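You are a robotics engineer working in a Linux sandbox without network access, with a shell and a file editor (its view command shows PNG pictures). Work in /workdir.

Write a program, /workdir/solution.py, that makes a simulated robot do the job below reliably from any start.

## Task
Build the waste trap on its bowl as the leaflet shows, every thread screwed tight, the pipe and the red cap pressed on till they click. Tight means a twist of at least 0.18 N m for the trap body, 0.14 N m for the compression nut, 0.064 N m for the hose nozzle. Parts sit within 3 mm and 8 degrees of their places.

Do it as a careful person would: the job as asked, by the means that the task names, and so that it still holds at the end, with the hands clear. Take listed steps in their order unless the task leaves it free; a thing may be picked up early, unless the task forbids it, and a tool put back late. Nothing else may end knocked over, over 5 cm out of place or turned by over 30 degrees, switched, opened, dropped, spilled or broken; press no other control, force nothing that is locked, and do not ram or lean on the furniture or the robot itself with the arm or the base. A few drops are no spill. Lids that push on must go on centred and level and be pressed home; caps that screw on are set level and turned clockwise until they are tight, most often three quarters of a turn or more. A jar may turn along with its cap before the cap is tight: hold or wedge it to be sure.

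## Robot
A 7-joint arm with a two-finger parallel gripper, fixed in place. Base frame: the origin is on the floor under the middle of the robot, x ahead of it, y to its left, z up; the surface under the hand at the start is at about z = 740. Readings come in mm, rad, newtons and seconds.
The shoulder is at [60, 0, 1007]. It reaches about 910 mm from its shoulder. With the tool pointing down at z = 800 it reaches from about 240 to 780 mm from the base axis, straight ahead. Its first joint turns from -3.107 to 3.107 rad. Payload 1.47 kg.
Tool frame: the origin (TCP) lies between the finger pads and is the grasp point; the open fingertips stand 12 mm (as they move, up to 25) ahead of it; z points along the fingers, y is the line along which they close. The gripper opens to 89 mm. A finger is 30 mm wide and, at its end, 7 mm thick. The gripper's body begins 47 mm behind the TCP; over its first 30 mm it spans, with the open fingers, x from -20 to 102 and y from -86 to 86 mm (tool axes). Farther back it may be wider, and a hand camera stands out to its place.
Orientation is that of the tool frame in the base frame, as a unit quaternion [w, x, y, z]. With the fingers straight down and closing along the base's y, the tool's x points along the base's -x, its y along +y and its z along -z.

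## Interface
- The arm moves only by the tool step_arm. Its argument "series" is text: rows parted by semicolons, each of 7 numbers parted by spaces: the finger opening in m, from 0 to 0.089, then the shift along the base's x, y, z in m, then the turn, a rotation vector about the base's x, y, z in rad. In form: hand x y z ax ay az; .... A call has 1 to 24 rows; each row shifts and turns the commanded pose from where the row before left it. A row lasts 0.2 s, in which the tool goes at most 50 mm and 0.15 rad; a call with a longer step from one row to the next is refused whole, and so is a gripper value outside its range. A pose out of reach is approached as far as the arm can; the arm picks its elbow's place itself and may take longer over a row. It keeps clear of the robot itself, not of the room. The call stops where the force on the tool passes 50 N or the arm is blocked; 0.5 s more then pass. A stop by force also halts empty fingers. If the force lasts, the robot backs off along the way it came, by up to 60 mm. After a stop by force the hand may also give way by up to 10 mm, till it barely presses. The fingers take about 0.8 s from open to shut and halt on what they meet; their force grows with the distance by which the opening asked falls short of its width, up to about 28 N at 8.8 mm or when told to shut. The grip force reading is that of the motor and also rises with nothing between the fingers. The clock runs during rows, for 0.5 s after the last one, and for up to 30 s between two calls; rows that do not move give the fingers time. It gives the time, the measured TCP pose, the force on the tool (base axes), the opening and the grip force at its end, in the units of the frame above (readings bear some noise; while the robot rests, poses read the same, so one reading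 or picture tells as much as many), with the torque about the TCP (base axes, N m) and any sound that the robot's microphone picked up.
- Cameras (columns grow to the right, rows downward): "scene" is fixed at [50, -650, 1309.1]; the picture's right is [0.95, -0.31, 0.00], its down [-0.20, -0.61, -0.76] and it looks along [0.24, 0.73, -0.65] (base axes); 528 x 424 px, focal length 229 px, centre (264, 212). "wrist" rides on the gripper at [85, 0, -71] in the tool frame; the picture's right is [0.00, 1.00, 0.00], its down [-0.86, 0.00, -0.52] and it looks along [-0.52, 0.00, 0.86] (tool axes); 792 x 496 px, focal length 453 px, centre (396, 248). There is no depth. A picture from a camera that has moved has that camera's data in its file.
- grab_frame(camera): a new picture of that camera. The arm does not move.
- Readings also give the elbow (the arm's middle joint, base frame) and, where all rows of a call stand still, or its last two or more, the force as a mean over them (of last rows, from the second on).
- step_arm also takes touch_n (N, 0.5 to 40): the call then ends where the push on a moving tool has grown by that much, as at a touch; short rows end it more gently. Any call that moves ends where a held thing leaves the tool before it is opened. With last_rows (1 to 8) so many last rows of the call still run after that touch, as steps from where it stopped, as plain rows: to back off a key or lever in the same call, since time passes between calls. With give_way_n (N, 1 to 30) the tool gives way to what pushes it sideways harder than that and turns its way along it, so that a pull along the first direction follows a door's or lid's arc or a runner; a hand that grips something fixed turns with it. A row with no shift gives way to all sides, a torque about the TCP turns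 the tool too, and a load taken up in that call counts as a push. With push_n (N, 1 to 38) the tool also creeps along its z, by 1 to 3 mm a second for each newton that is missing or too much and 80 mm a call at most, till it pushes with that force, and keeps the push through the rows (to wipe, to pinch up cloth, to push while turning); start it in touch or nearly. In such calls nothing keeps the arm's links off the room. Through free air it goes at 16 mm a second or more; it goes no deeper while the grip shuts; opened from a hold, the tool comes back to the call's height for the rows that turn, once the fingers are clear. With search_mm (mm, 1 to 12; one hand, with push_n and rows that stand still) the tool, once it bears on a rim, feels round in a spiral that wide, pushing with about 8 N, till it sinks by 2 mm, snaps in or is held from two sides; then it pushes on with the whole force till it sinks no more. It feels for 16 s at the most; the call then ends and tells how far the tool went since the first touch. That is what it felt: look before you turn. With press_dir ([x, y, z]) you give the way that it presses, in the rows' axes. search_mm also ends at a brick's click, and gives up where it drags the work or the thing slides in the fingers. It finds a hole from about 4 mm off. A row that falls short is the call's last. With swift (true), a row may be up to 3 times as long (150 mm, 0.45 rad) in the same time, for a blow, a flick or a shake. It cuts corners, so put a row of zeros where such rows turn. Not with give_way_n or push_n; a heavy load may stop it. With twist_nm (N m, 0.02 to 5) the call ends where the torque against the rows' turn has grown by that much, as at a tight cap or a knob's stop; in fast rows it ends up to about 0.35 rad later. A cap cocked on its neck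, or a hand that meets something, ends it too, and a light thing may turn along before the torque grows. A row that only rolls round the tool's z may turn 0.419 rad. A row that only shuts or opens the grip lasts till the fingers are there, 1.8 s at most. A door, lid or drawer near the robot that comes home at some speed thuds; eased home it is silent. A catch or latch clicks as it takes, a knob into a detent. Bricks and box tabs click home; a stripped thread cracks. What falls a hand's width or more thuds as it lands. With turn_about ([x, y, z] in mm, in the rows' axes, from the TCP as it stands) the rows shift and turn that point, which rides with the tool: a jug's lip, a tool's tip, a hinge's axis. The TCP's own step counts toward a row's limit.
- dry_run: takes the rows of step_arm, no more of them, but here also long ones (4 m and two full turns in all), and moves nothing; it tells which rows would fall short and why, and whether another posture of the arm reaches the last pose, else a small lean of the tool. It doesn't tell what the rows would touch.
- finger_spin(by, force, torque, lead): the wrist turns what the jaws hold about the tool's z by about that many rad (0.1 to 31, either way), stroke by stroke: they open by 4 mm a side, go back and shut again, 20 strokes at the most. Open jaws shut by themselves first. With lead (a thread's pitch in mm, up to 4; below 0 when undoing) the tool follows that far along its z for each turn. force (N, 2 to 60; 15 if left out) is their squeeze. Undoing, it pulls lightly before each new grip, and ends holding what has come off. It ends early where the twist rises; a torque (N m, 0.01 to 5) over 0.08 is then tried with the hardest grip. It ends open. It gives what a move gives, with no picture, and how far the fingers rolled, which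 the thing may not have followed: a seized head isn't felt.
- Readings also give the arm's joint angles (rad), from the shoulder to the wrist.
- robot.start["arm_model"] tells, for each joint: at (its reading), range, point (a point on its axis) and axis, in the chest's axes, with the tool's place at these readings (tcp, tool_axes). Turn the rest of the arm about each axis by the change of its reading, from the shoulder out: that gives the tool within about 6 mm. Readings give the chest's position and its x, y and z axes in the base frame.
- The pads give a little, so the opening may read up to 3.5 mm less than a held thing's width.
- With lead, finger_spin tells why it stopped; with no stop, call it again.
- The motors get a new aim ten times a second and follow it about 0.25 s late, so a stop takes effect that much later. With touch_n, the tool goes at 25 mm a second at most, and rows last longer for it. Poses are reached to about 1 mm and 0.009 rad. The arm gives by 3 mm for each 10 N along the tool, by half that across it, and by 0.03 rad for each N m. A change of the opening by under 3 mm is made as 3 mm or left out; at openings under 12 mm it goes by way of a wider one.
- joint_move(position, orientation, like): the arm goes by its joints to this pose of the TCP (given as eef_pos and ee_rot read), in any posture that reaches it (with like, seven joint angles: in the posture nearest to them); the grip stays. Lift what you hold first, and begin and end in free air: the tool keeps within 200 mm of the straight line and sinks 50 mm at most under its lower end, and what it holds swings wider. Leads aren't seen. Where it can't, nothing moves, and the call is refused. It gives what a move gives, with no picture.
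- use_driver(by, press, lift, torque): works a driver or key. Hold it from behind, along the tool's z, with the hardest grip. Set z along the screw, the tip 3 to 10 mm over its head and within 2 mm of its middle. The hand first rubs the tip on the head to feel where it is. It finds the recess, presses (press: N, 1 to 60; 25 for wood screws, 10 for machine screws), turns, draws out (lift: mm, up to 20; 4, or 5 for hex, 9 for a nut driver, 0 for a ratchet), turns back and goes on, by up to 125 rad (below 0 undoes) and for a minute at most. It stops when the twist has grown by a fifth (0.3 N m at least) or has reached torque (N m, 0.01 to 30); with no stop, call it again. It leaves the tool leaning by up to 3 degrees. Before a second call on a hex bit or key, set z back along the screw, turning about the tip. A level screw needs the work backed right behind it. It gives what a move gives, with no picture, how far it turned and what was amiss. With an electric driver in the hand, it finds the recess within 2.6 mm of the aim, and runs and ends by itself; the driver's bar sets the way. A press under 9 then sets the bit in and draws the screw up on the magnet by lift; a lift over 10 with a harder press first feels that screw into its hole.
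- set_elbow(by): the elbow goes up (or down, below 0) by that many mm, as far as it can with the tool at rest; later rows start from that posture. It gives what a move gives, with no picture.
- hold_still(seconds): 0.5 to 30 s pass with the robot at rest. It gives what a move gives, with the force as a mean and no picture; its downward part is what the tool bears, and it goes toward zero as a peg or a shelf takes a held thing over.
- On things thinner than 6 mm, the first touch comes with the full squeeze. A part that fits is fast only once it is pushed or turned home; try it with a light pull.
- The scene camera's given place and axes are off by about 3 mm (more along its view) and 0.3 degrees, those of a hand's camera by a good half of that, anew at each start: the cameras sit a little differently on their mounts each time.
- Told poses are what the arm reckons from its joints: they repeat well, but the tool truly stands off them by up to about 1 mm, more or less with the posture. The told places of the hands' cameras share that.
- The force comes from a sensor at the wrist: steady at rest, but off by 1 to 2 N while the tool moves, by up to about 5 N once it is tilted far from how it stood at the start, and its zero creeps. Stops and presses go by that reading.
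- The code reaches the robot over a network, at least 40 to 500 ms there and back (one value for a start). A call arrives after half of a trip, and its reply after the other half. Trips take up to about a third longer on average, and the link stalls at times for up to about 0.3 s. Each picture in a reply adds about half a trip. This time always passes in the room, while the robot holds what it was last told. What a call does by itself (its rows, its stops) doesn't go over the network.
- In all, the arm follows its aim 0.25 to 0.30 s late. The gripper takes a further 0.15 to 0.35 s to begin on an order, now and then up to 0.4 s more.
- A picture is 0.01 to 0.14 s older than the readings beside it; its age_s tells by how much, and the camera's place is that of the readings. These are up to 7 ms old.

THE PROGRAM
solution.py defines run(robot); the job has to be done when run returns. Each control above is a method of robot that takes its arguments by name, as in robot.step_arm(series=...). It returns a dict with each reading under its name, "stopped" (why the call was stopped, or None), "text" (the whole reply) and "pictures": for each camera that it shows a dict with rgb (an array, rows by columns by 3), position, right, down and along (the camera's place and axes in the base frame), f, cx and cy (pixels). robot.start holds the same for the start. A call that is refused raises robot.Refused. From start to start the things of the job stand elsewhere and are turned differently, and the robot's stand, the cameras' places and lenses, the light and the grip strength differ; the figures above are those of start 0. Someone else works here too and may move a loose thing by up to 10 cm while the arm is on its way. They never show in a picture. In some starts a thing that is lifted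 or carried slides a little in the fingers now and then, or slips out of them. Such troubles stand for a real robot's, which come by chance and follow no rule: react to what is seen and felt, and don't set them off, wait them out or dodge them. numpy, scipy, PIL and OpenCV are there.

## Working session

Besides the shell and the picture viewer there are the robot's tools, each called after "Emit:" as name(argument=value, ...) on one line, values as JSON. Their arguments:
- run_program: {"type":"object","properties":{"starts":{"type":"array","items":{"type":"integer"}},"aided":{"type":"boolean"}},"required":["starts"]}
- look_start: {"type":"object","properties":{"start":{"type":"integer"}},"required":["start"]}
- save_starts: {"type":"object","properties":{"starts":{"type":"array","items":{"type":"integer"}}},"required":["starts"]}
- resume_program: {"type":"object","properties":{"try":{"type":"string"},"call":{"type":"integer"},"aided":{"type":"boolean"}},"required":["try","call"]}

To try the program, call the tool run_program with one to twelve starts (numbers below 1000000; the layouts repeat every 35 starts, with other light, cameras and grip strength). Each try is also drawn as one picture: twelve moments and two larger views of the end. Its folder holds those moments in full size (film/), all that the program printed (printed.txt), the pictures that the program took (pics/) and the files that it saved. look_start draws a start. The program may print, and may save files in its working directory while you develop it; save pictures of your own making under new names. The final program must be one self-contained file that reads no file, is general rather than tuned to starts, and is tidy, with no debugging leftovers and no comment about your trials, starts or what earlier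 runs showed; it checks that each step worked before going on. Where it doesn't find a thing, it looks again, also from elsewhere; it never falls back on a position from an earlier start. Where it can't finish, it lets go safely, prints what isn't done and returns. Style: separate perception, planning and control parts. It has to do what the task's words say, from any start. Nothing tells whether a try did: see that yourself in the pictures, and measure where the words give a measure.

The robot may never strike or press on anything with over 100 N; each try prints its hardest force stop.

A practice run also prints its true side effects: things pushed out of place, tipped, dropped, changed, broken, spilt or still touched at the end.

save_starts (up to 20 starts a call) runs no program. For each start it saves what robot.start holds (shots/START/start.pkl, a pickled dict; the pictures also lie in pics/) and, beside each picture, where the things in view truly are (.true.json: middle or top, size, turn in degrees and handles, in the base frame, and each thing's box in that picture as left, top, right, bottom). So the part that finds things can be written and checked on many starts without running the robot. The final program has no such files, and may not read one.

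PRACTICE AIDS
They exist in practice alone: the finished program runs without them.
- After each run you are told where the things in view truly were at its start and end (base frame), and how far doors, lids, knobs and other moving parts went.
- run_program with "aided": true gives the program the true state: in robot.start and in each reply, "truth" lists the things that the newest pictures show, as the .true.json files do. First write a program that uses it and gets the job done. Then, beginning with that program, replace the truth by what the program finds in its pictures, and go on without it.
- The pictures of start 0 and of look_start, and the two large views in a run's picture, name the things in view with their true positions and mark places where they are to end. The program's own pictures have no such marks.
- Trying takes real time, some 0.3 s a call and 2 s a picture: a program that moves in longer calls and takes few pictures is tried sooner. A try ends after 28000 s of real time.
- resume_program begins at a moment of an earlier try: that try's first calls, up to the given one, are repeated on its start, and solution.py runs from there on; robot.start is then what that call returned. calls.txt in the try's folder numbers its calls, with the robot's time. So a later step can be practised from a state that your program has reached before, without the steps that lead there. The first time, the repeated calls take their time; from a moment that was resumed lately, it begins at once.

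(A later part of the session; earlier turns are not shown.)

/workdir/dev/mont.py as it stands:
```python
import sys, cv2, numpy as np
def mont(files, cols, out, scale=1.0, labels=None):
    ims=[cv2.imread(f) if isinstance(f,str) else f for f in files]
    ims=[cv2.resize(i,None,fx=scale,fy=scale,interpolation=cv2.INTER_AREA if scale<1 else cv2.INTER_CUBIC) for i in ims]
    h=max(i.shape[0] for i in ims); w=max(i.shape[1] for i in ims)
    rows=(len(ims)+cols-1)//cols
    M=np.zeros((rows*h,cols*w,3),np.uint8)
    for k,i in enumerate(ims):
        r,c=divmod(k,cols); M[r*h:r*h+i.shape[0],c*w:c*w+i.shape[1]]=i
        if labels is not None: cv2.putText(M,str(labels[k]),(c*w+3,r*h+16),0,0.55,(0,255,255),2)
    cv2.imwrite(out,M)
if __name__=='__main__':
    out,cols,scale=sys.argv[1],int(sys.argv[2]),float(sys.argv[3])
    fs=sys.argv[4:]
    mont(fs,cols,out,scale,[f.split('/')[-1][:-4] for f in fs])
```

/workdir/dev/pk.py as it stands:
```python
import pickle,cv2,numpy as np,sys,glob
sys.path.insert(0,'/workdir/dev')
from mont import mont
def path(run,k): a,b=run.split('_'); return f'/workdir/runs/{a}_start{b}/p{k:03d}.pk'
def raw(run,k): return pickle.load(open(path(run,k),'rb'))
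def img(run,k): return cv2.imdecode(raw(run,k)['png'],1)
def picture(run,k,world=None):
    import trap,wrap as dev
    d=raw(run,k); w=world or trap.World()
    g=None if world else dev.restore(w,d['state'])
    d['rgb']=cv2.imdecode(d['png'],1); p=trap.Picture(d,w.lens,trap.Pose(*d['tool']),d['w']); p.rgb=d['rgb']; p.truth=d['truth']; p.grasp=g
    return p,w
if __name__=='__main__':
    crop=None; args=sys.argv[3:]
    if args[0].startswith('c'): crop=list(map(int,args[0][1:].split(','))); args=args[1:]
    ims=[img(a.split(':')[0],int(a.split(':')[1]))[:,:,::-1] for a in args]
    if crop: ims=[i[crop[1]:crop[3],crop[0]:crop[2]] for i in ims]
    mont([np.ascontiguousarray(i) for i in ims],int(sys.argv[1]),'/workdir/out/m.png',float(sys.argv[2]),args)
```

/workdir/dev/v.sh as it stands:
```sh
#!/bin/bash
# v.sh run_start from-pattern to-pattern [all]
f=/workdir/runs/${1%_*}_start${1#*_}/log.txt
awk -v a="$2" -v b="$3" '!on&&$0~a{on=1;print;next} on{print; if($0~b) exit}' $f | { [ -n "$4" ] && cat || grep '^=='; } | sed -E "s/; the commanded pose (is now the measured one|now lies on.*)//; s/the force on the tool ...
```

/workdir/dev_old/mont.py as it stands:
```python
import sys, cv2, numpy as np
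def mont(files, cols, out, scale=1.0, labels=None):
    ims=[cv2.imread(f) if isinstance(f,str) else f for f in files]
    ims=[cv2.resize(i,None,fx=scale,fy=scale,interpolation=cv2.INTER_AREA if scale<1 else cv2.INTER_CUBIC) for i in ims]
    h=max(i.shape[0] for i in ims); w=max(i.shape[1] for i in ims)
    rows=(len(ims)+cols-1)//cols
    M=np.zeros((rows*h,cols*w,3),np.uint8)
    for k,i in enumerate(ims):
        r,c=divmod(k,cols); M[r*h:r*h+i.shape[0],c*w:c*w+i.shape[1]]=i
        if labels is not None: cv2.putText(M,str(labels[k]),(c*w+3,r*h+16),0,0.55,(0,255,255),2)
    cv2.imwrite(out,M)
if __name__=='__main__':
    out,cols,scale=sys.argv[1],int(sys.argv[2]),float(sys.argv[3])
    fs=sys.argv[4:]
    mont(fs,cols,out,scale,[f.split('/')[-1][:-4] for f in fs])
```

Emit:
run_program(starts=[106,109,112,115,127,128,131,135], aided=true)

```text
start 106: the program ran to its end; ended at 1147 s after 625 calls; force stops 0; side effects: st nut on the floor; picture: runs/056_start106/film.png
truly, at the start (base frame, mm): trap bowl stand middle [403.0, 407.0, 770.0], turned -148.0 degrees; sealing ring middle [222.0, 529.0, 768.0], turned -51.0 degrees; compression washer middle [160.0, 607.0, 769.0], turned -51.0 degrees; flat washer middle [633.0, 172.0, 768.0], turned -35.0 degrees; trap body middle [277.0, 647.0, 787.0], turned -78.0 degrees; compression nut middle [232.0, 737.0, 761.0], turned -51.0 degrees; inlet pipe middle [732.0, 217.0, 764.0], turned 83.0 degrees; hose nozzle middle [599.0, 234.0, 769.0], turned 163.0 degrees; blanking cap middle [618.0, 332.0, 758.0], turned -55.0 degrees; trap parts board middle [246.0, 612.0, 754.0], turned -51.0 degrees; inlet parts board middle [624.0, 264.0, 759.0], turned -35.0 degrees
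truly, at the end (base frame, mm): trap bowl stand middle [403.0, 407.0, 770.0], turned -149.0 degrees; compression washer middle [403.0, 407.0, 860.0], turned 161.0 degrees; flat washer middle [633.0, 172.0, 768.0], turned -35.0 degrees; trap body middle [410.0, 397.0, 825.0], turned -144.0 degrees; compression nut middle [472.0, 191.0, 9.0], turned 49.0 degrees; inlet pipe middle [732.0, 217.0, 764.0], turned 83.0 degrees; hose nozzle middle [599.0, 234.0, 769.0], turned 163.0 degrees; blanking cap middle [618.0, 332.0, 758.0], turned -55.0 degrees
sealing ring: it has left the fingers
sealing ring: it does not go on
trap body: it is no longer where it was
compression washer: it has left the fingers
compression nut: it has left the fingers
compression nut: it is not to be seen
compression nut: it is not to be seen
ABORT

start 109: the program ran to its end; ended at 1612 s after 911 calls; force stops 0; side effects: none; picture: runs/056_start109/film.png
truly, at the start (base frame, mm): trap bowl stand middle [270.0, 395.0, 770.0], turned -122.0 degrees; sealing ring middle [94.0, 559.0, 768.0], turned -40.0 degrees; compression washer middle [18.0, 624.0, 769.0], turned -40.0 degrees; flat washer middle [492.0, 164.0, 768.0], turned -44.0 degrees; trap body middle [230.0, 702.0, 787.0], turned -116.0 degrees; compression nut middle [22.0, 746.0, 758.0], turned -62.0 degrees; inlet pipe middle [536.0, 340.0, 771.0], turned 164.0 degrees; hose nozzle middle [570.0, 218.0, 769.0], turned -82.0 degrees; blanking cap middle [338.0, 243.0, 758.0], turned 104.0 degrees; inlet parts board middle [497.0, 256.0, 759.0], turned -44.0 degrees; trap leaflet middle [519.0, 650.0, 873.0], turned -45.0 degrees
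truly, at the end (base frame, mm): trap bowl stand middle [271.0, 397.0, 770.0], turned -123.0 degrees; flat washer middle [492.0, 164.0, 768.0], turned -44.0 degrees; trap body middle [281.0, 389.0, 825.0], turned -126.0 degrees; compression nut middle [271.0, 397.0, 858.0], turned 2.0 degrees; inlet pipe middle [284.0, 417.0, 875.0], turned -124.0 degrees; hose nozzle middle [477.0, 330.0, 764.0], turned -166.0 degrees; blanking cap middle [338.0, 243.0, 758.0], turned 104.0 degrees; inlet parts board middle [497.0, 256.0, 759.0], turned -44.0 degrees; trap leaflet middle [519.0, 650.0, 873.0], turned -45.0 degrees
sealing ring: it has left the fingers
sealing ring: it has left the fingers
sealing ring: it does not go on
compression washer: it has left the fingers
compression nut: it has left the fingers
hose nozzle: it has left the fingers
hose nozzle: it is no longer where it was
hose nozzle: it is no longer where it was
hose nozzle: it is no longer where it was
hose nozzle: it is no longer where it was
hose nozzle: it is no longer where it was
hose nozzle: it is no longer where it was
hose nozzle: it is no longer where it was
hose nozzle: it is no longer where it was
hose nozzle: it is no longer where it was
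Not done: hose nozzle, red cap, flat washer.

start 112: the program ran to its end; ended at 714 s after 372 calls; force stops 0; side effects: none; picture: runs/056_start112/film.png
truly, at the start (base frame, mm): trap bowl stand middle [361.0, 350.0, 770.0], turned -149.0 degrees; sealing ring middle [114.0, 448.0, 768.0], turned -44.0 degrees; compression washer middle [43.0, 518.0, 769.0], turned -44.0 degrees; flat washer middle [512.0, 58.0, 768.0], turned -56.0 degrees; trap body middle [279.0, 551.0, 787.0], turned -109.0 degrees; compression nut middle [117.0, 634.0, 761.0], turned 135.0 degrees; inlet pipe middle [549.0, 154.0, 771.0], turned 126.0 degrees; hose nozzle middle [492.0, 128.0, 769.0], turned 147.0 degrees; blanking cap middle [402.0, 115.0, 758.0], turned -62.0 degrees; trap leaflet middle [581.0, 502.0, 873.0], turned -44.0 degrees; inlet parts board middle [535.0, 147.0, 759.0], turned -56.0 degrees; trap parts board middle [127.0, 533.0, 754.0], turned -44.0 degrees
truly, at the end (base frame, mm): trap bowl stand middle [361.0, 350.0, 770.0], turned -149.0 degrees; sealing ring middle [368.0, 337.0, 791.0], turned -20.0 degrees; compression washer middle [42.0, 518.0, 769.0], turned -44.0 degrees; flat washer middle [512.0, 58.0, 768.0], turned -56.0 degrees; trap body middle [279.0, 551.0, 787.0], turned -109.0 degrees; compression nut middle [117.0, 634.0, 761.0], turned 135.0 degrees; inlet pipe middle [549.0, 154.0, 771.0], turned 126.0 degrees; hose nozzle middle [492.0, 128.0, 769.0], turned 147.0 degrees; blanking cap middle [402.0, 115.0, 758.0], turned -62.0 degrees
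sealing ring: it has left the fingers
sealing ring: it has left the fingers
sealing ring: it is not to be seen
sealing ring: it is not to be seen
ABORT

start 115: the program ran to its end; ended at 1745 s after 969 calls; force stops 0; side effects: none; picture: runs/056_start115/film.png
truly, at the start (base frame, mm): trap bowl stand middle [482.0, 99.0, 770.0], turned -67.0 degrees; sealing ring middle [394.0, 360.0, 768.0], turned -99.0 degrees; compression washer middle [410.0, 459.0, 769.0], turned -99.0 degrees; flat washer middle [405.0, -283.0, 768.0], turned -89.0 degrees; trap body middle [607.0, 369.0, 787.0], turned -177.0 degrees; compression nut middle [618.0, 475.0, 758.0], turned 103.0 degrees; inlet pipe middle [494.0, -306.0, 771.0], turned -72.0 degrees; hose nozzle middle [555.0, -216.0, 769.0], turned 179.0 degrees; blanking cap middle [584.0, -112.0, 758.0], turned 71.0 degrees; trap parts board middle [471.0, 398.0, 754.0], turned -99.0 degrees
truly, at the end (base frame, mm): trap bowl stand middle [483.0, 99.0, 770.0], turned -67.0 degrees; flat washer middle [482.0, 100.0, 912.0], turned -61.0 degrees; trap body middle [494.0, 105.0, 825.0], turned -66.0 degrees; compression nut middle [483.0, 99.0, 858.0], turned -97.0 degrees; inlet pipe middle [473.0, 122.0, 875.0], turned -67.0 degrees; hose nozzle middle [457.0, 160.0, 908.0], turned -50.0 degrees; blanking cap middle [457.0, 160.0, 921.0], turned -65.0 degrees; trap leaflet middle [767.0, 4.0, 873.0], turned -87.0 degrees; trap parts board middle [472.0, 398.0, 754.0], turned -99.0 degrees; inlet parts board middle [473.0, -221.0, 759.0], turned -89.0 degrees
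truly, parts that move: worktop joint sample thumb wheel turns from 0 (shut) to 1080 (open) degrees: 0 at the start, 0 to 0 on the way, 0 at the end
sealing ring: it has left the fingers
sealing ring: it has left the fingers
compression nut: it has left the fingers
compression nut: it is no longer where it was
hose nozzle: it has left the fingers
red cap: it has left the fingers
red cap: the fingers missed it
flat washer: it has left the fingers
The trap is built.

start 127: the program ran to its end; ended at 1945 s after 1032 calls; force stops 0; side effects: none; picture: runs/056_start127/film.png
truly, at the start (base frame, mm): trap bowl stand middle [354.0, 321.0, 770.0], turned -86.0 degrees; sealing ring middle [139.0, 478.0, 768.0], turned -33.0 degrees; compression washer middle [55.0, 533.0, 769.0], turned -33.0 degrees; flat washer middle [533.0, 9.0, 768.0], turned -50.0 degrees; trap body middle [261.0, 568.0, 787.0], turned -103.0 degrees; compression nut middle [166.0, 694.0, 761.0], turned -81.0 degrees; inlet pipe middle [557.0, 189.0, 771.0], turned 53.0 degrees; hose nozzle middle [585.0, 42.0, 769.0], turned -28.0 degrees; blanking cap middle [456.0, 216.0, 746.0], turned -50.0 degrees; trap parts board middle [135.0, 564.0, 754.0], turned -33.0 degrees
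truly, at the end (base frame, mm): trap bowl stand middle [354.0, 321.0, 770.0], turned -86.0 degrees; flat washer middle [354.0, 320.0, 912.0], turned -14.0 degrees; trap body middle [367.0, 321.0, 825.0], turned -89.0 degrees; compression nut middle [354.0, 321.0, 858.0], turned -52.0 degrees; inlet pipe middle [351.0, 345.0, 875.0], turned -83.0 degrees; hose nozzle middle [346.0, 386.0, 908.0], turned 173.0 degrees; blanking cap middle [346.0, 386.0, 921.0], turned -44.0 degrees; trap leaflet middle [599.0, 439.0, 873.0], turned -49.0 degrees; inlet parts board middle [548.0, 99.0, 759.0], turned -50.0 degrees; trap parts board middle [135.0, 564.0, 754.0], turned -33.0 degrees
sealing ring: it has left the fingers
compression washer: it has left the fingers
compression nut: it has left the fingers
inlet pipe: the fingers missed it
hose nozzle: it is no longer where it was
hose nozzle: it has left the fingers
red cap: it does not come to lie as it should
red cap: it has left the fingers
flat washer: it has left the fingers
The trap is built.

start 128: the program ran to its end; ended at 1804 s after 953 calls; force stops 0; side effects: none; picture: runs/056_start128/film.png
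truly, at the start (base frame, mm): trap bowl stand middle [398.0, 427.0, 770.0], turned -158.0 degrees; sealing ring middle [150.0, 615.0, 768.0], turned -60.0 degrees; compression washer middle [101.0, 702.0, 769.0], turned -60.0 degrees; flat washer middle [600.0, 164.0, 768.0], turned -56.0 degrees; trap body middle [295.0, 694.0, 787.0], turned 81.0 degrees; compression nut middle [230.0, 810.0, 761.0], turned 139.0 degrees; inlet pipe middle [669.0, 225.0, 784.0], turned 8.0 degrees; hose nozzle middle [561.0, 222.0, 769.0], turned -56.0 degrees; blanking cap middle [618.0, 442.0, 746.0], turned -36.0 degrees; inlet parts board middle [625.0, 253.0, 759.0], turned -56.0 degrees
truly, at the end (base frame, mm): trap bowl stand middle [398.0, 428.0, 770.0], turned -170.0 degrees; sealing ring middle [398.0, 427.0, 788.0], turned -146.0 degrees; flat washer middle [600.0, 164.0, 768.0], turned -56.0 degrees; trap body middle [399.0, 415.0, 825.0], turned -174.0 degrees; compression nut middle [398.0, 428.0, 858.0], turned -27.0 degrees; inlet pipe middle [423.0, 431.0, 875.0], turned -172.0 degrees; hose nozzle middle [463.0, 437.0, 908.0], turned 27.0 degrees; blanking cap middle [476.0, 436.0, 752.0], turned 103.0 degrees; inlet parts board middle [625.0, 253.0, 759.0], turned -56.0 degrees; trap leaflet middle [595.0, 712.0, 873.0], turned -46.0 degrees
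truly, parts that move: worktop joint sample thumb wheel turns from 0 (shut) to 1080 (open) degrees: 0 at the start, 0 to 0 on the way, 0 at the end
sealing ring: it has left the fingers
compression washer: it has left the fingers
compression nut: it has left the fingers
hose nozzle: it has left the fingers
red cap: it has left the fingers
red cap: there is no way to grip it
red cap: there is no way to grip it
red cap: there is no way to grip it
red cap: there is no way to grip it
red cap: there is no way to grip it
red cap: there is no way to grip it
red cap: there is no way to grip it
red cap: there is no way to grip it
red cap: there is no way to grip it
Not done: red cap, flat washer.

start 131: the program ran to its end; ended at 2002 s after 888 calls; force stops 0; side effects: none; picture: runs/056_start131/film.png
truly, at the start (base frame, mm): trap bowl stand middle [285.0, 472.0, 770.0], turned -67.0 degrees; sealing ring middle [131.0, 596.0, 768.0], turned -35.0 degrees; compression washer middle [48.0, 652.0, 769.0], turned -35.0 degrees; flat washer middle [529.0, 217.0, 768.0], turned -42.0 degrees; trap body middle [204.0, 666.0, 787.0], turned -127.0 degrees; compression nut middle [236.0, 787.0, 759.0], turned -27.0 degrees; inlet pipe middle [433.0, 265.0, 771.0], turned 89.0 degrees; hose nozzle middle [639.0, 233.0, 757.0], turned -6.0 degrees; blanking cap middle [360.0, 256.0, 746.0], turned 175.0 degrees; inlet parts board middle [532.0, 309.0, 759.0], turned -42.0 degrees
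truly, at the end (base frame, mm): trap bowl stand middle [285.0, 471.0, 770.0], turned -69.0 degrees; flat washer middle [285.0, 472.0, 912.0], turned -162.0 degrees; trap body middle [298.0, 475.0, 825.0], turned -71.0 degrees; compression nut middle [285.0, 471.0, 858.0], turned -87.0 degrees; inlet pipe middle [277.0, 495.0, 875.0], turned -71.0 degrees; hose nozzle middle [263.0, 534.0, 908.0], turned 57.0 degrees; blanking cap middle [263.0, 534.0, 921.0], turned -117.0 degrees; trap parts board middle [130.0, 682.0, 754.0], turned -35.0 degrees; trap leaflet middle [537.0, 701.0, 873.0], turned -44.0 degrees; inlet parts board middle [532.0, 309.0, 759.0], turned -42.0 degrees
truly, parts that move: worktop joint sample thumb wheel turns from 0 (shut) to 1080 (open) degrees: 0 at the start, 0 to 0 on the way, 0 at the end
sealing ring: it has left the fingers
compression washer: it has left the fingers
compression nut: it has left the fingers
hose nozzle: it has left the fingers
red cap: it has left the fingers
flat washer: it has left the fingers
The trap is built.

start 135: the program ran to its end; ended at 1368 s after 788 calls; force stops 0; side effects: st nozzle on the floor; picture: runs/056_start135/film.png
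truly, at the start (base frame, mm): trap bowl stand middle [328.0, 487.0, 770.0], turned 63.0 degrees; sealing ring middle [111.0, 611.0, 768.0], turned -56.0 degrees; compression washer middle [56.0, 694.0, 769.0], turned -56.0 degrees; flat washer middle [547.0, 169.0, 768.0], turned -41.0 degrees; trap body middle [227.0, 652.0, 787.0], turned 27.0 degrees; compression nut middle [262.0, 780.0, 758.0], turned 43.0 degrees; inlet pipe middle [577.0, 315.0, 771.0], turned 91.0 degrees; hose nozzle middle [636.0, 165.0, 757.0], turned 132.0 degrees; blanking cap middle [485.0, 147.0, 758.0], turned 152.0 degrees; inlet parts board middle [548.0, 261.0, 759.0], turned -41.0 degrees; trap leaflet middle [626.0, 616.0, 873.0], turned -44.0 degrees
truly, at the end (base frame, mm): trap bowl stand middle [327.0, 485.0, 770.0], turned 48.0 degrees; flat washer middle [547.0, 169.0, 768.0], turned -41.0 degrees; trap body middle [318.0, 494.0, 825.0], turned 44.0 degrees; compression nut middle [327.0, 485.0, 858.0], turned -112.0 degrees; inlet pipe middle [310.0, 467.0, 875.0], turned 47.0 degrees; hose nozzle middle [270.0, 277.0, 12.0], turned -44.0 degrees; blanking cap middle [485.0, 147.0, 758.0], turned 152.0 degrees
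sealing ring: it has left the fingers
compression washer: it has left the fingers
compression nut: it has left the fingers
hose nozzle: it has left the fingers
hose nozzle: it is not to be seen
hose nozzle: it is not to be seen
ABORT
```

```bash
cd /workdir; python3 dev/sum.py 056; W=200 dev/v.sh 056_109 "==== hose" "END" | head -60
```

```text
106 |ring sv h [63:it has left the finger] h h h [108:it does not go on] put h |body [176:it is no longer where ] h +++ |comp h [276:it has left the finger] h |nut put h *thud [379:it has left the finger] sv sv [478:it is not to be seen] sv sv [567:it is not to be seen] sv ABORT END t=1146 cpu=201
109 |ring sv [55:it has left the finger] h [85:it has left the finger] h h h [141:it does not go on] put h |body put h +++ |comp h [315:it has left the finger] h |nut put h [435:it has left the finger] put put h + -+ |pipe h HIGH P15 h rg *snap P31 |nozz h *thud [722:it has left the finger] [755:it is no longer where ] [774:it is no longer where ] [793:it is no longer where ] [812:it is no longer where ] [831:it is no longer where ] [850:it is no longer where ] [869:it is no longer where ] [888:it is no longer where ] [907:it is no longer where ] END t=1612 cpu=169
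112 |ring sv h [62:it has left the finger] h [97:it has left the finger] sv sv [203:it is not to be seen] sv sv [308:it is not to be seen] sv ABORT END t=713 cpu=298
115 |ring sv [54:it has left the finger] h [102:it has left the finger] h |body h +++ |comp h |nut put h [324:it has left the finger] put put [415:it is no longer where ] h -+++ |pipe h *snap P17 |nozz h [587:it has left the finger] h rg +++ |cap h *thud [709:it has left the finger] [750:the fingers missed it] put put h *snap P19 |flat h *thud [902:it has left the finger] h END t=1745 cpu=172
127 |ring sv h [60:it has left the finger] h |body h ++ -+ |comp h [208:it has left the finger] h |nut h [297:it has left the finger] put put h + -+ |pipe [454:the fingers missed it] h rg rg *snap P16 |nozz [573:it is no longer where ] h *thud [617:it has left the finger] h +++ |cap put put put put h *thud [846:it has left the finger] put h h *snap P27 |flat h *thud [983:it has left the finger] h END t=1945 cpu=187
128 |ring sv h [63:it has left the finger] h P17 |body put h +++ |comp h *thud [246:it has left the finger] h |nut put h [359:it has left the finger] put put h +++ STAND |pipe h *snap P21 |nozz h [614:it has left the finger] put put h +++ |cap put put h *thud [836:it has left the finger] [853:there is no way to gri] [865:there is no way to gri] [877:there is no way to gri] [889:there is no way to gri] [901:there is no way to gri] [913:there is no way to gri] [925:there is no way to gri] [937:there is no way to gri] [949:there is no way to gri] END t=1804 cpu=271
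131 |ring sv h [61:it has left the finger] h |body h + -+ |comp h [198:it has left the finger] h |nut put h [304:it has left the finger] put put h +++ |pipe h *snap P28 |nozz h *thud [554:it has left the finger] put h +++ |cap h *thud [680:it has left the finger] put h *snap P17 |flat sv h [835:it has left the finger] h END t=2002 cpu=151
135 |ring sv h [63:it has left the finger] h |body h +++ |comp h [204:it has left the finger] h |nut put h [305:it has left the finger] put put h +++ STAND |pipe h *snap P27 |nozz h *thud *thud [549:it has left the finger] sv sv [638:it is not to be seen] sv sv [728:it is not to be seen] sv ABORT END t=1368 cpu=172
= ======== hose nozzle call 696 cpu 140
= find_loose(hose nozzle) #696 t=1289
= search(hose nozzle [pic111 pic112]) -> S(<[570. 217. 752.3] t0.0 y10.6> o0.95 s0.59 m1.55) mid[570. 217. 769.3] true@0:[570.0, 218.0, 769.0] t0 y-82.0 z[752.0, 786.0]
= find_loose -> <[570. 217. 752.3] t0.0 y10.6> 
= transfer() -> T(G(w29/43 <[0. -0. 27.] t180.0 y12.5>) rest None) 
= pick(G(w29/43 <[0. -0. 27.] t180.0 y12.5>)) #705 t=1306
= recheck(hose nozzle pic113) -> <[570.2 217.3 752.8] t0.0 y10.6> mid[570.2 217.3 769.8] true@0:[570.0, 218.0, 769.0] t0 y-82.0 z[752.0, 786.0]
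= close_on() -> None 
= read_hold() -> <[-0.1 0.1 27.2] t179.7 y12.5> true@0:[570.0, 217.0, 793.0] t0 y-82.0 z[776.0, 810.0]
= set_on() #715 t=1322
= hover() #715 t=1322
= carry() -> True 
= read_hold() -> <[-0.3 -0.2 25.3] t179.7 y12.5> true@0:[307.0, 451.0, 942.0] t0 y-52.0 z[925.0, 960.0]
= track_stand() -> True <[270.8 396.2 739.8] t0.0 y-123.3>true@0:[271.0, 397.0, 770.0] t0 y-123.0 z[740.0, 801.0]
= INJECT
= HEARD ['heard: thud'] #720
= hover SETBACK it has left the fingers
= set_on SETBACK it has left the fingers
= recover() #722 t=1352
= inspect(hose nozzle) #724 t=1354
= track_stand() -> True <[270.9 396.3 740.4] t0.0 y-123.4>true@0:[271.0, 397.0, 770.0] t0 y-123.0 z[740.0, 801.0]
= read_on_trap() -> None true@0:[477.0, 330.0, 764.0] t105 y-166.0 z[743.0, 786.0]
= find_loose(hose nozzle) #731 t=1365
= search(hose nozzle [pic118 pic119]) -> S(<[482.2 314.7 770.7] t105.3 y26.7> o0.82 s0.70 m1.34) mid[476.9 330.2 766.2] true@0:[477.0, 330.0, 764.0] t105 y-166.0 z[743.0, 786.0]
= search(hose nozzle [pic120 pic121]) -> S(<[482.3 313.7 769.3] t105.3 y27.1> o0.96 s0.60 m1.23) mid[477.2 329.2 764.8] true@0:[477.0, 330.0, 764.0] t105 y-166.0 z[743.0, 786.0]
= find_loose -> <[482.3 313.7 769.3] t105.3 y27.1> 
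= transfer() -> T(G(w29/43 <[-10.6 0. 24.2] t110.0 y101.3>) rest <[265.2 563.6 740. ] t0.0 y39.8>) 
= pick(G(w29/43 <[-10.6 0. 24.2] t110.0 y101.3>)) #750 t=1389
= recheck(hose nozzle pic122) -> None true@0:[477.0, 330.0, 764.0] t105 y-166.0 z[743.0, 786.0]
= pick SETBACK it is no longer where it was
= recover() #756 t=1400
= find_loose(hose nozzle) #758 t=1403
= search(hose nozzle [pic123 pic124]) -> S(<[482.3 313.6 769.3] t105.4 y26.5> o0.97 s0.61 m1.25) mid[477.1 329.1 764.8] true@0:[477.0, 330.0, 764.0] t105 y-166.0 z[743.0, 786.0]
= find_loose -> <[482.3 313.6 769.3] t105.4 y26.5> 
= transfer() -> T(G(w29/43 <[-10.6 0. 24.2] t110.0 y100.5>) rest <[265.2 563.6 740. ] t0.0 y41.5>) 
= pick(G(w29/43 <[-10.6 0. 24.2] t110.0 y100.5>)) #769 t=1416
= recheck(hose nozzle pic125) -> None true@0:[477.0, 330.0, 764.0] t105 y-166.0 z[743.0, 786.0]
= pick SETBACK it is no longer where it was
= recover() #775 t=1426
= find_loose(hose nozzle) #777 t=1429
= search(hose nozzle [pic126 pic127]) -> S(<[482.3 313.5 769.5] t105.4 y28.2> o0.97 s0.60 m1.25) mid[477.2 329.1 765. ] true@0:[477.0, 330.0, 764.0] t105 y-166.0 z[743.0, 786.0]
= find_loose -> <[482.3 313.5 769.5] t105.4 y28.2> 
= transfer() -> T(G(w29/43 <[-10.6 0. 24.2] t110.0 y102.7>) rest <[265.2 563.6 740. ] t0.0 y36.6>) 
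= pick(G(w29/43 <[-10.6 0. 24.2] t110.0 y102.7>)) #788 t=1442
= recheck(hose nozzle pic128) -> None true@0:[477.0, 330.0, 764.0] t105 y-166.0 z[743.0, 786.0]
= pick SETBACK it is no longer where it was
= recover() #794 t=1452
= find_loose(hose nozzle) #796 t=1455
= search(hose nozzle [pic129 pic130]) -> S(<[482.2 313.7 769.2] t105.2 y28.5> o0.97 s0.60 m1.25) mid[477.1 329.3 764.7] true@0:[477.0, 330.0, 764.0] t105 y-166.0 z[743.0, 786.0]
= find_loose -> <[482.2 313.7 769.2] t105.2 y28.5> 
= transfer() -> T(G(w29/43 <[-10.6 0. 24.2] t110.0 y103.4>) rest <[265.2 563.6 740. ] t0.0 y35.2>) 
= pick(G(w29/43 <[-10.6 0. 24.2] t110.0 y103.4>)) #807 t=1468
= recheck(hose nozzle pic131) -> None true@0:[477.0, 330.0, 764.0] t105 y-166.0 z[743.0, 786.0]
= pick SETBACK it is no longer where it was
= recover() #813 t=1478
= find_loose(hose nozzle) #815 t=1481
= search(hose nozzle [pic132 pic133]) -> S(<[482.4 313.6 769.5] t105.3 y27.5> o0.97 s0.59 m1.23) mid[477.2 329.2 765. ] true@0:[477.0, 330.0, 764.0] t105 y-166.0 z[743.0, 786.0]
= find_loose -> <[482.4 313.6 769.5] t105.3 y27.5> 
= transfer() -> T(G(w29/43 <[-10.6 0. 24.2] t110.0 y101.8>) rest <[265.2 563.6 740. ] t0.0 y38.6>) 
= pick(G(w29/43 <[-10.6 0. 24.2] t110.0 y101.8>)) #826 t=1494
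```

```bash
cd /workdir && W=200 dev/v.sh 056_112 "==== seal" "END" | head -90
```

```text
= ======== sealing ring call 0 cpu 0
= find_loose(sealing ring) #0 t=0
= survey() #0 t=0
= read_layout([pic1 pic2 pic3 pic4 ..] 88.9) -> True cpu3
= search(inlet pipe [pic1 pic2 pic3 pic4 ..]) -> S(<[570.1 200.8 771.6] t84.6 y-54.0> o0.91 s0.68 m1.22) mid[548.6 154.1 771. ] true@0:[549.0, 154.0, 771.0] t84 y126.0 z[729.0, 812.0] cpu12
= search(trap body [pic1 pic2 pic3 pic4 ..]) -> S(<[265.9 555.5 752.4] t0.0 y-18.8> o0.95 s0.55 m1.37) mid[278.2 551.3 787.4] true@0:[279.0, 551.0, 787.0] t0 y-109.0 z[752.0, 822.0] cpu16
= search(nut [pic1 pic2 pic3 pic4 ..]) -> S(<[115.6 633.5 752.5] t0.0 y-0.4> o0.89 s0.62 m1.64) mid[115.7 633.5 761.5] true@0:[117.0, 634.0, 761.0] t0 y135.0 z[752.0, 770.0] cpu4
= search(hose nozzle [pic1 pic2 pic3 pic4 ..]) -> S(<[491.1 127.9 751.9] t0.0 y-5.3> o0.83 s0.59 m1.31) mid[491.1 127.9 768.9] true@0:[492.0, 128.0, 769.0] t0 y147.0 z[752.0, 786.0] cpu5
= search(red cap [pic1 pic2 pic3 pic4 ..]) -> S(<[401.8 115. 751.7] t0.0 y-1.9> o0.93 s0.75 m1.23) mid[401.8 115. 758.2] true@0:[402.0, 115.0, 758.0] t0 y-62.0 z[752.0, 765.0]
= search(sealing ring [pic1 pic2 pic3 pic4 ..]) -> S(<[112.6 448. 765.5] t0.0 y-0.8> o0.87 s0.68 m1.75) mid[112.8 448. 767.5] true@0:[114.0, 448.0, 768.0] t0 y-44.0 z[766.0, 770.0] cpu3
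= search(flat washer [pic1 pic2 pic3 pic4 ..]) -> S(<[511.5 58.5 765.9] t0.0 y-3.8> o0.86 s0.77 m1.55) mid[511.5 58.5 767.9] true@0:[512.0, 58.0, 768.0] t0 y-56.0 z[766.0, 770.0]
= search(washer [pic1 pic2 pic3 pic4 ..]) -> S(<[41.1 518. 766.2] t0.0 y2.1> o0.94 s0.55 m1.61) mid[41.1 518. 769.7] true@0:[43.0, 518.0, 769.0] t0 y-44.0 z[766.0, 773.0]
= search(sealing ring [pic12 pic13]) -> S(<[112.6 448.1 765.6] t0.0 y-3.7> o0.89 s0.56 m1.57) mid[112.8 448.1 767.6] true@0:[114.0, 448.0, 768.0] t0 y-44.0 z[766.0, 770.0]
= find_loose -> <[112.6 448.1 765.6] t0.0 y-3.7> 
= transfer() -> T(G(w10/15 <[0. 21.2 34.8] t158.0 y58.1>) rest None) 
= pick(G(w10/15 <[0. 21.2 34.8] t158.0 y58.1>)) #43 t=87
= recheck(sealing ring pic14) -> <[112.4 448.5 766.3] t0.0 y-3.7> mid[112.6 448.5 768.3] true@0:[114.0, 448.0, 768.0] t0 y-44.0 z[766.0, 770.0]
= close_on() -> None 
= read_hold() -> <[0.2 21.4 33.5] t158.1 y58.1> true@0:[113.0, 447.0, 792.0] t1 y-45.0 z[790.0, 794.0]
= set_on() #55 t=109
= hover() #55 t=109
= carry() -> True 
= read_hold() -> <[0.2 21.6 33.2] t157.9 y58.0> true@0:[361.0, 348.0, 824.0] t2 y-71.0 z[821.0, 827.0]
= track_stand() -> True <[360.6 350.6 739.9] t0.0 y-149.2>true@0:[361.0, 350.0, 770.0] t0 y-149.0 z[740.0, 801.0]
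= INJECT
= hover SETBACK it has left the fingers
= set_on SETBACK it has left the fingers
= recover() #62 t=133
= inspect(sealing ring) #64 t=135
= track_stand() -> True <[360.5 349.9 739.1] t0.0 y-149.2>true@0:[361.0, 350.0, 770.0] t0 y-149.0 z[740.0, 801.0]
= read_on_trap() -> None true@0:[362.0, 366.0, 791.0] t51 y-51.0 z[759.0, 823.0]
= find_loose(sealing ring) #73 t=147
= search(sealing ring [pic19 pic20]) -> S(<[361.6 364.7 789.9] t49.7 y1.2> o0.52 s0.58 m0.98) mid[361.8 366.2 791.2] true@0:[362.0, 366.0, 791.0] t51 y-51.0 z[759.0, 823.0]
= find_loose -> <[361.6 364.7 789.9] t49.7 y1.2> 
= transfer() -> T(G(w10/15 <[0. -22. 32.9] t158.0 y-14.0>) rest None) 
= pick(G(w10/15 <[0. -22. 32.9] t158.0 y-14.0>)) #83 t=160
= recheck(sealing ring pic21) -> <[361.9 364.8 790.3] t49.8 y0.8> mid[362.1 366.4 791.6] true@0:[362.0, 366.0, 791.0] t51 y-51.0 z[759.0, 823.0]
= close_on() -> None 
= read_hold() -> <[0.9 -21.8 33.2] t157.4 y-14.2> true@0:[363.0, 366.0, 816.0] t51 y-51.0 z[784.0, 848.0]
= set_on() #95 t=183
= hover() #95 t=183
= carry SETBACK it has left the fingers
= hover SETBACK it has left the fingers
= set_on SETBACK it has left the fingers
= recover() #97 t=190
= inspect(sealing ring) #99 t=193
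= track_stand() -> True <[360.6 350.2 739.2] t0.0 y-149.2>true@0:[361.0, 350.0, 770.0] t0 y-149.0 z[740.0, 801.0]
= read_on_trap() -> None true@0:[368.0, 337.0, 791.0] t52 y-20.0 z[759.0, 823.0]
= find_loose(sealing ring) #106 t=202
= search(sealing ring [pic25 pic26]) -> None true@0:[368.0, 337.0, 791.0] t52 y-20.0 z[759.0, 823.0]
= search(sealing ring [pic27 pic28]) -> S(<[365.8 339.4 789.4] t51.9 y6.5> o0.58 s0.63 m0.96) mid[366.7 338. 790.6] true@0:[368.0, 337.0, 791.0] t52 y-20.0 z[759.0, 823.0]
= search(flat washer [pic29 pic30]) -> None true@0:[512.0, 58.0, 768.0] t0 y-56.0 z[766.0, 770.0]
= search(sealing ring [pic29 pic30]) -> None true@0:[368.0, 337.0, 791.0] t52 y-20.0 z[759.0, 823.0]
= search(sealing ring [pic31 pic32]) -> None true@0:[368.0, 337.0, 791.0] t52 y-20.0 z[759.0, 823.0]
= survey() #137 t=251
= read_layout([pic33 pic34 pic35 pic36 ..] 88.9) -> True cpu4
= search(inlet pipe [pic33 pic34 pic35 pic36 ..]) -> S(<[570.3 200.6 770.8] t84.8 y-54.2> o0.92 s0.60 m1.14) mid[548.6 154. 770.2] true@0:[549.0, 154.0, 771.0] t84 y126.0 z[729.0, 812.0] cpu12
= search(trap body [pic33 pic34 pic35 pic36 ..]) -> S(<[265.7 555.9 752.1] t0.0 y-18.9> o0.95 s0.58 m1.33) mid[278. 551.6 787.1] true@0:[279.0, 551.0, 787.0] t0 y-109.0 z[752.0, 822.0] cpu15
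= search(nut [pic33 pic34 pic35 pic36 ..]) -> S(<[115.6 633.9 752.5] t0.0 y-2.4> o0.93 s0.60 m1.61) mid[115.7 633.9 761.5] true@0:[117.0, 634.0, 761.0] t0 y135.0 z[752.0, 770.0] cpu3
= search(hose nozzle [pic33 pic34 pic35 pic36 ..]) -> S(<[491. 127.5 752. ] t0.0 y-1.2> o0.82 s0.56 m1.27) mid[491. 127.5 769. ] true@0:[492.0, 128.0, 769.0] t0 y147.0 z[752.0, 786.0] cpu5
= search(red cap [pic33 pic34 pic35 pic36 ..]) -> S(<[401.7 115.1 752. ] t0.0 y0.7> o0.97 s0.80 m1.31) mid[401.7 115.1 758.5] true@0:[402.0, 115.0, 758.0] t0 y-62.0 z[752.0, 765.0]
= search(sealing ring [pic33 pic34 pic35 pic36 ..]) -> None true@0:[368.0, 337.0, 791.0] t52 y-20.0 z[759.0, 823.0]
= search(flat washer [pic33 pic34 pic35 pic36 ..]) -> S(<[511.3 58.4 765.8] t0.0 y0.2> o0.91 s0.74 m1.57) mid[511.3 58.4 767.8] true@0:[512.0, 58.0, 768.0] t0 y-56.0 z[766.0, 770.0]
= search(washer [pic33 pic34 pic35 pic36 ..]) -> S(<[40.7 518.3 766.2] t0.0 y2.7> o0.96 s0.54 m1.60) mid[40.7 518.3 769.7] true@0:[42.0, 518.0, 769.0] t0 y-44.0 z[766.0, 773.0]
= survey() #171 t=299
= read_layout([pic44 pic45 pic46 pic47 ..] 88.9) -> True cpu3
= search(inlet pipe [pic44 pic45 pic46 pic47 ..]) -> S(<[569.9 200.6 772.1] t84.5 y-54.1> o0.91 s0.69 m1.24) mid[548.4 153.9 771.8] true@0:[549.0, 154.0, 771.0] t84 y126.0 z[729.0, 812.0] cpu12
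= search(trap body [pic44 pic45 pic46 pic47 ..]) -> S(<[265.9 555.6 752.1] t0.0 y-18.9> o0.96 s0.55 m1.37) mid[278.2 551.4 787.1] true@0:[279.0, 551.0, 787.0] t0 y-109.0 z[752.0, 822.0] cpu14
= search(nut [pic44 pic45 pic46 pic47 ..]) -> S(<[115.6 633.6 752.4] t0.0 y-0.3> o0.90 s0.62 m1.65) mid[115.8 633.6 761.4] true@0:[117.0, 634.0, 761.0] t0 y135.0 z[752.0, 770.0] cpu3
= search(hose nozzle [pic44 pic45 pic46 pic47 ..]) -> S(<[490.9 127.7 752.2] t0.0 y-7.5> o0.81 s0.61 m1.34) mid[490.9 127.7 769.2] true@0:[492.0, 128.0, 769.0] t0 y147.0 z[752.0, 786.0] cpu4
= search(red cap [pic44 pic45 pic46 pic47 ..]) -> S(<[401.6 114.7 752. ] t0.0 y-67.1> o0.94 s0.83 m1.28) mid[401.6 114.7 758.5] true@0:[402.0, 115.0, 758.0] t0 y-62.0 z[752.0, 765.0]
= search(sealing ring [pic44 pic45 pic46 pic47 ..]) -> None true@0:[368.0, 337.0, 791.0] t52 y-20.0 z[759.0, 823.0]
= search(flat washer [pic44 pic45 pic46 pic47 ..]) -> S(<[511.4 58.4 766.3] t0.0 y8.1> o0.88 s0.77 m1.59) mid[511.4 58.4 768.3] true@0:[512.0, 58.0, 768.0] t0 y-56.0 z[766.0, 770.0]
= search(washer [pic44 pic45 pic46 pic47 ..]) -> S(<[40.9 517.9 766.4] t0.0 y7.4> o0.94 s0.56 m1.61) mid[40.9 517.9 769.9] true@0:[42.0, 518.0, 769.0] t0 y-44.0 z[766.0, 773.0]
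= find_loose SETBACK it is not to be seen
= recover() #204 t=377
= inspect(sealing ring) #206 t=410
= track_stand() -> True <[360.5 350.5 739.3] t0.0 y-149.1>true@0:[361.0, 350.0, 770.0] t0 y-149.0 z[740.0, 801.0]
= read_on_trap() -> None true@0:[368.0, 337.0, 791.0] t52 y-20.0 z[759.0, 823.0]
= find_loose(sealing ring) #213 t=419
= search(flat washer [pic57 pic58]) -> None true@0:[512.0, 58.0, 768.0] t0 y-56.0 z[766.0, 770.0]
= search(sealing ring [pic57 pic58]) -> None true@0:[368.0, 337.0, 791.0] t52 y-20.0 z[759.0, 823.0]
= search(sealing ring [pic59 pic60]) -> S(<[365.7 339.6 789.6] t51.6 y6.9> o0.55 s0.64 m0.90) mid[366.5 338.2 790.8] true@0:[368.0, 337.0, 791.0] t52 y-20.0 z[759.0, 823.0]
= search(sealing ring [pic61 pic62]) -> None true@0:[368.0, 337.0, 791.0] t52 y-20.0 z[759.0, 823.0]
= search(sealing ring [pic63 pic64]) -> None true@0:[368.0, 337.0, 791.0] t52 y-20.0 z[759.0, 823.0]
= survey() #242 t=465
= read_layout([pic65 pic66 pic67 pic68 ..] 88.9) -> True cpu4
= search(inlet pipe [pic65 pic66 pic67 pic68 ..]) -> S(<[570.2 200.4 770.9] t84.7 y-54.1> o0.92 s0.63 m1.16) mid[548.6 153.8 770.4] true@0:[549.0, 154.0, 771.0] t84 y126.0 z[729.0, 812.0] cpu12
= search(trap body [pic65 pic66 pic67 pic68 ..]) -> S(<[265.6 555.6 752.2] t0.0 y-18.7> o0.94 s0.58 m1.32) mid[278. 551.4 787.2] true@0:[279.0, 551.0, 787.0] t0 y-109.0 z[752.0, 822.0] cpu16
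= search(nut [pic65 pic66 pic67 pic68 ..]) -> S(<[115.5 633.8 752.2] t0.0 y-1.9> o0.90 s0.62 m1.64) mid[115.6 633.8 761.2] true@0:[117.0, 634.0, 761.0] t0 y135.0 z[752.0, 770.0] cpu3
```

```bash
cd /workdir && W=200 dev/v.sh 056_128 "==== red" "END" | head -50
```

```text
= ======== red cap call 746 cpu 132
= find_loose(red cap) #746 t=1390
= search(red cap [pic120 pic121]) -> S(<[617.9 442.5 753.3] t180.0 y86.9> o0.97 s0.53 m1.41) mid[617.9 442.5 746.8] true@0:[618.0, 442.0, 746.0] t180 y-36.0 z[740.0, 753.0]
= find_loose -> <[617.9 442.5 753.3] t180.0 y86.9> 
= transfer() -> T(G(w24/38 <[-5.5 0. 19. ] t58.0 y-51.3>) rest <[568.3 292.3 766. ] t102.0 y92.5>) 
= pick(G(w24/38 <[-5.5 0. 19. ] t58.0 y-51.3>)) #753 t=1401
= recheck(red cap pic122) -> <[618.2 442. 754.5] t179.3 y86.9> mid[618.3 441.9 748. ] true@0:[618.0, 442.0, 746.0] t180 y-36.0 z[740.0, 753.0]
= close_on() -> None 
= read_hold() -> <[-6.1 -0.1 19.7] t57.4 y-50.6> true@0:[618.0, 442.0, 772.0] t180 y-36.0 z[765.0, 778.0]
= put_down(<[568.3 292.3 766. ] t102.0 y92.5>) #766 t=1419
= carry() -> True 
= read_hold() -> <[-6.9 0.1 19.3] t57.6 y-50.7> true@0:[562.0, 289.0, 794.0] t102 y-71.0 z[781.0, 807.0]
= touch_down() -> -9.3 
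= find_loose(red cap) #775 t=1447
= search(red cap [pic125 pic126]) -> S(<[572.7 292. 764.1] t90.0 y109.5> o0.96 s0.61 m1.24) mid[566.6 289.8 764.1] true@0:[567.0, 289.0, 764.0] t90 y-71.0 z[750.0, 777.0]
= find_loose -> <[572.7 292. 764.1] t90.0 y109.5> 
= transfer() -> T(G(w24/38 <[-0.7 0. 26.7] t140.0 y-139.5>) rest <[562.3 290.1 752. ] t0.0 y26.8>) 
= pick(G(w24/38 <[-0.7 0. 26.7] t140.0 y-139.5>)) #784 t=1456
= recheck(red cap pic127) -> <[573.1 291.4 763.9] t90.7 y108.0> mid[567. 289.3 763.8] true@0:[567.0, 289.0, 764.0] t90 y-71.0 z[750.0, 777.0]
= close_on() -> None 
= read_hold() -> <[-0.6 0.1 26.6] t139.5 y-139.2> true@0:[567.0, 289.0, 788.0] t90 y-71.0 z[774.0, 802.0]
= put_down(<[562.3 290.1 752. ] t0.0 y26.8>) #796 t=1475
= carry() -> True 
= read_hold() -> <[-1.6 0.1 26.3] t139.9 y-139.3> true@0:[563.0, 290.0, 789.0] t1 y139.0 z[782.0, 796.0]
= touch_down() -> 0.212 
= find_loose(red cap) #806 t=1496
= search(red cap [pic130 pic131]) -> S(<[561.7 290.9 752.2] t0.0 y-15.5> o0.99 s0.75 m1.47) mid[561.7 290.9 758.7] true@0:[562.0, 290.0, 758.0] t0 y138.0 z[752.0, 765.0]
= find_loose -> <[561.7 290.9 752.2] t0.0 y-15.5> 
= transfer() -> T(G(w24/38 <[6. 0. 26.5] t180.0 y105.6>) rest None) 
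= pick(G(w24/38 <[6. 0. 26.5] t180.0 y105.6>)) #817 t=1510
= recheck(red cap pic132) -> <[561.7 290.7 752.2] t0.0 y-15.5> mid[561.7 290.7 758.7] true@0:[562.0, 290.0, 758.0] t0 y138.0 z[752.0, 765.0]
= close_on() -> None 
= read_hold() -> <[5.9 -0.2 26.7] t179.8 y105.7> true@0:[562.0, 290.0, 784.0] t0 y138.0 z[777.0, 790.0]
= set_on() #829 t=1528
= hover() #829 t=1528
= carry() -> True 
= read_hold() -> <[5.6 -0.2 27. ] t179.8 y105.7> true@0:[464.0, 437.0, 954.0] t0 y72.0 z[947.0, 960.0]
= track_stand() -> True <[398. 428.4 740.4] t0.0 y-170.1>true@0:[398.0, 428.0, 770.0] t0 y-170.0 z[740.0, 801.0]
= INJECT
= HEARD ['heard: thud'] #834
= hover SETBACK it has left the fingers
= set_on SETBACK it has left the fingers
= recover() #836 t=1549
= inspect(red cap) #838 t=1551
= track_stand() -> True <[397.9 428.2 740.2] t0.0 y-170.1>true@0:[398.0, 428.0, 770.0] t0 y-170.0 z[740.0, 801.0]
= read_on_trap() -> None true@0:[476.0, 436.0, 752.0] t133 y103.0 z[739.0, 766.0]
= find_loose(red cap) #845 t=1560
= search(red cap [pic137 pic138]) -> S(<[480.8 438. 757.6] t132.1 y-150.0> o0.95 s0.51 m1.17) mid[476.1 437.1 753.2] true@0:[476.0, 436.0, 752.0] t133 y103.0 z[739.0, 766.0]
= find_loose -> <[480.8 438. 757.6] t132.1 y-150.0> 
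= transfer() -> None 
```

```bash
cd /workdir && python3 dev/pk.py 3 0.72 056_109:121 056_109:122 056_128:137 056_128:138 056_112:25 056_112:26 056_112:27 056_112:28 056_112:29
```

```text
(no output)
```

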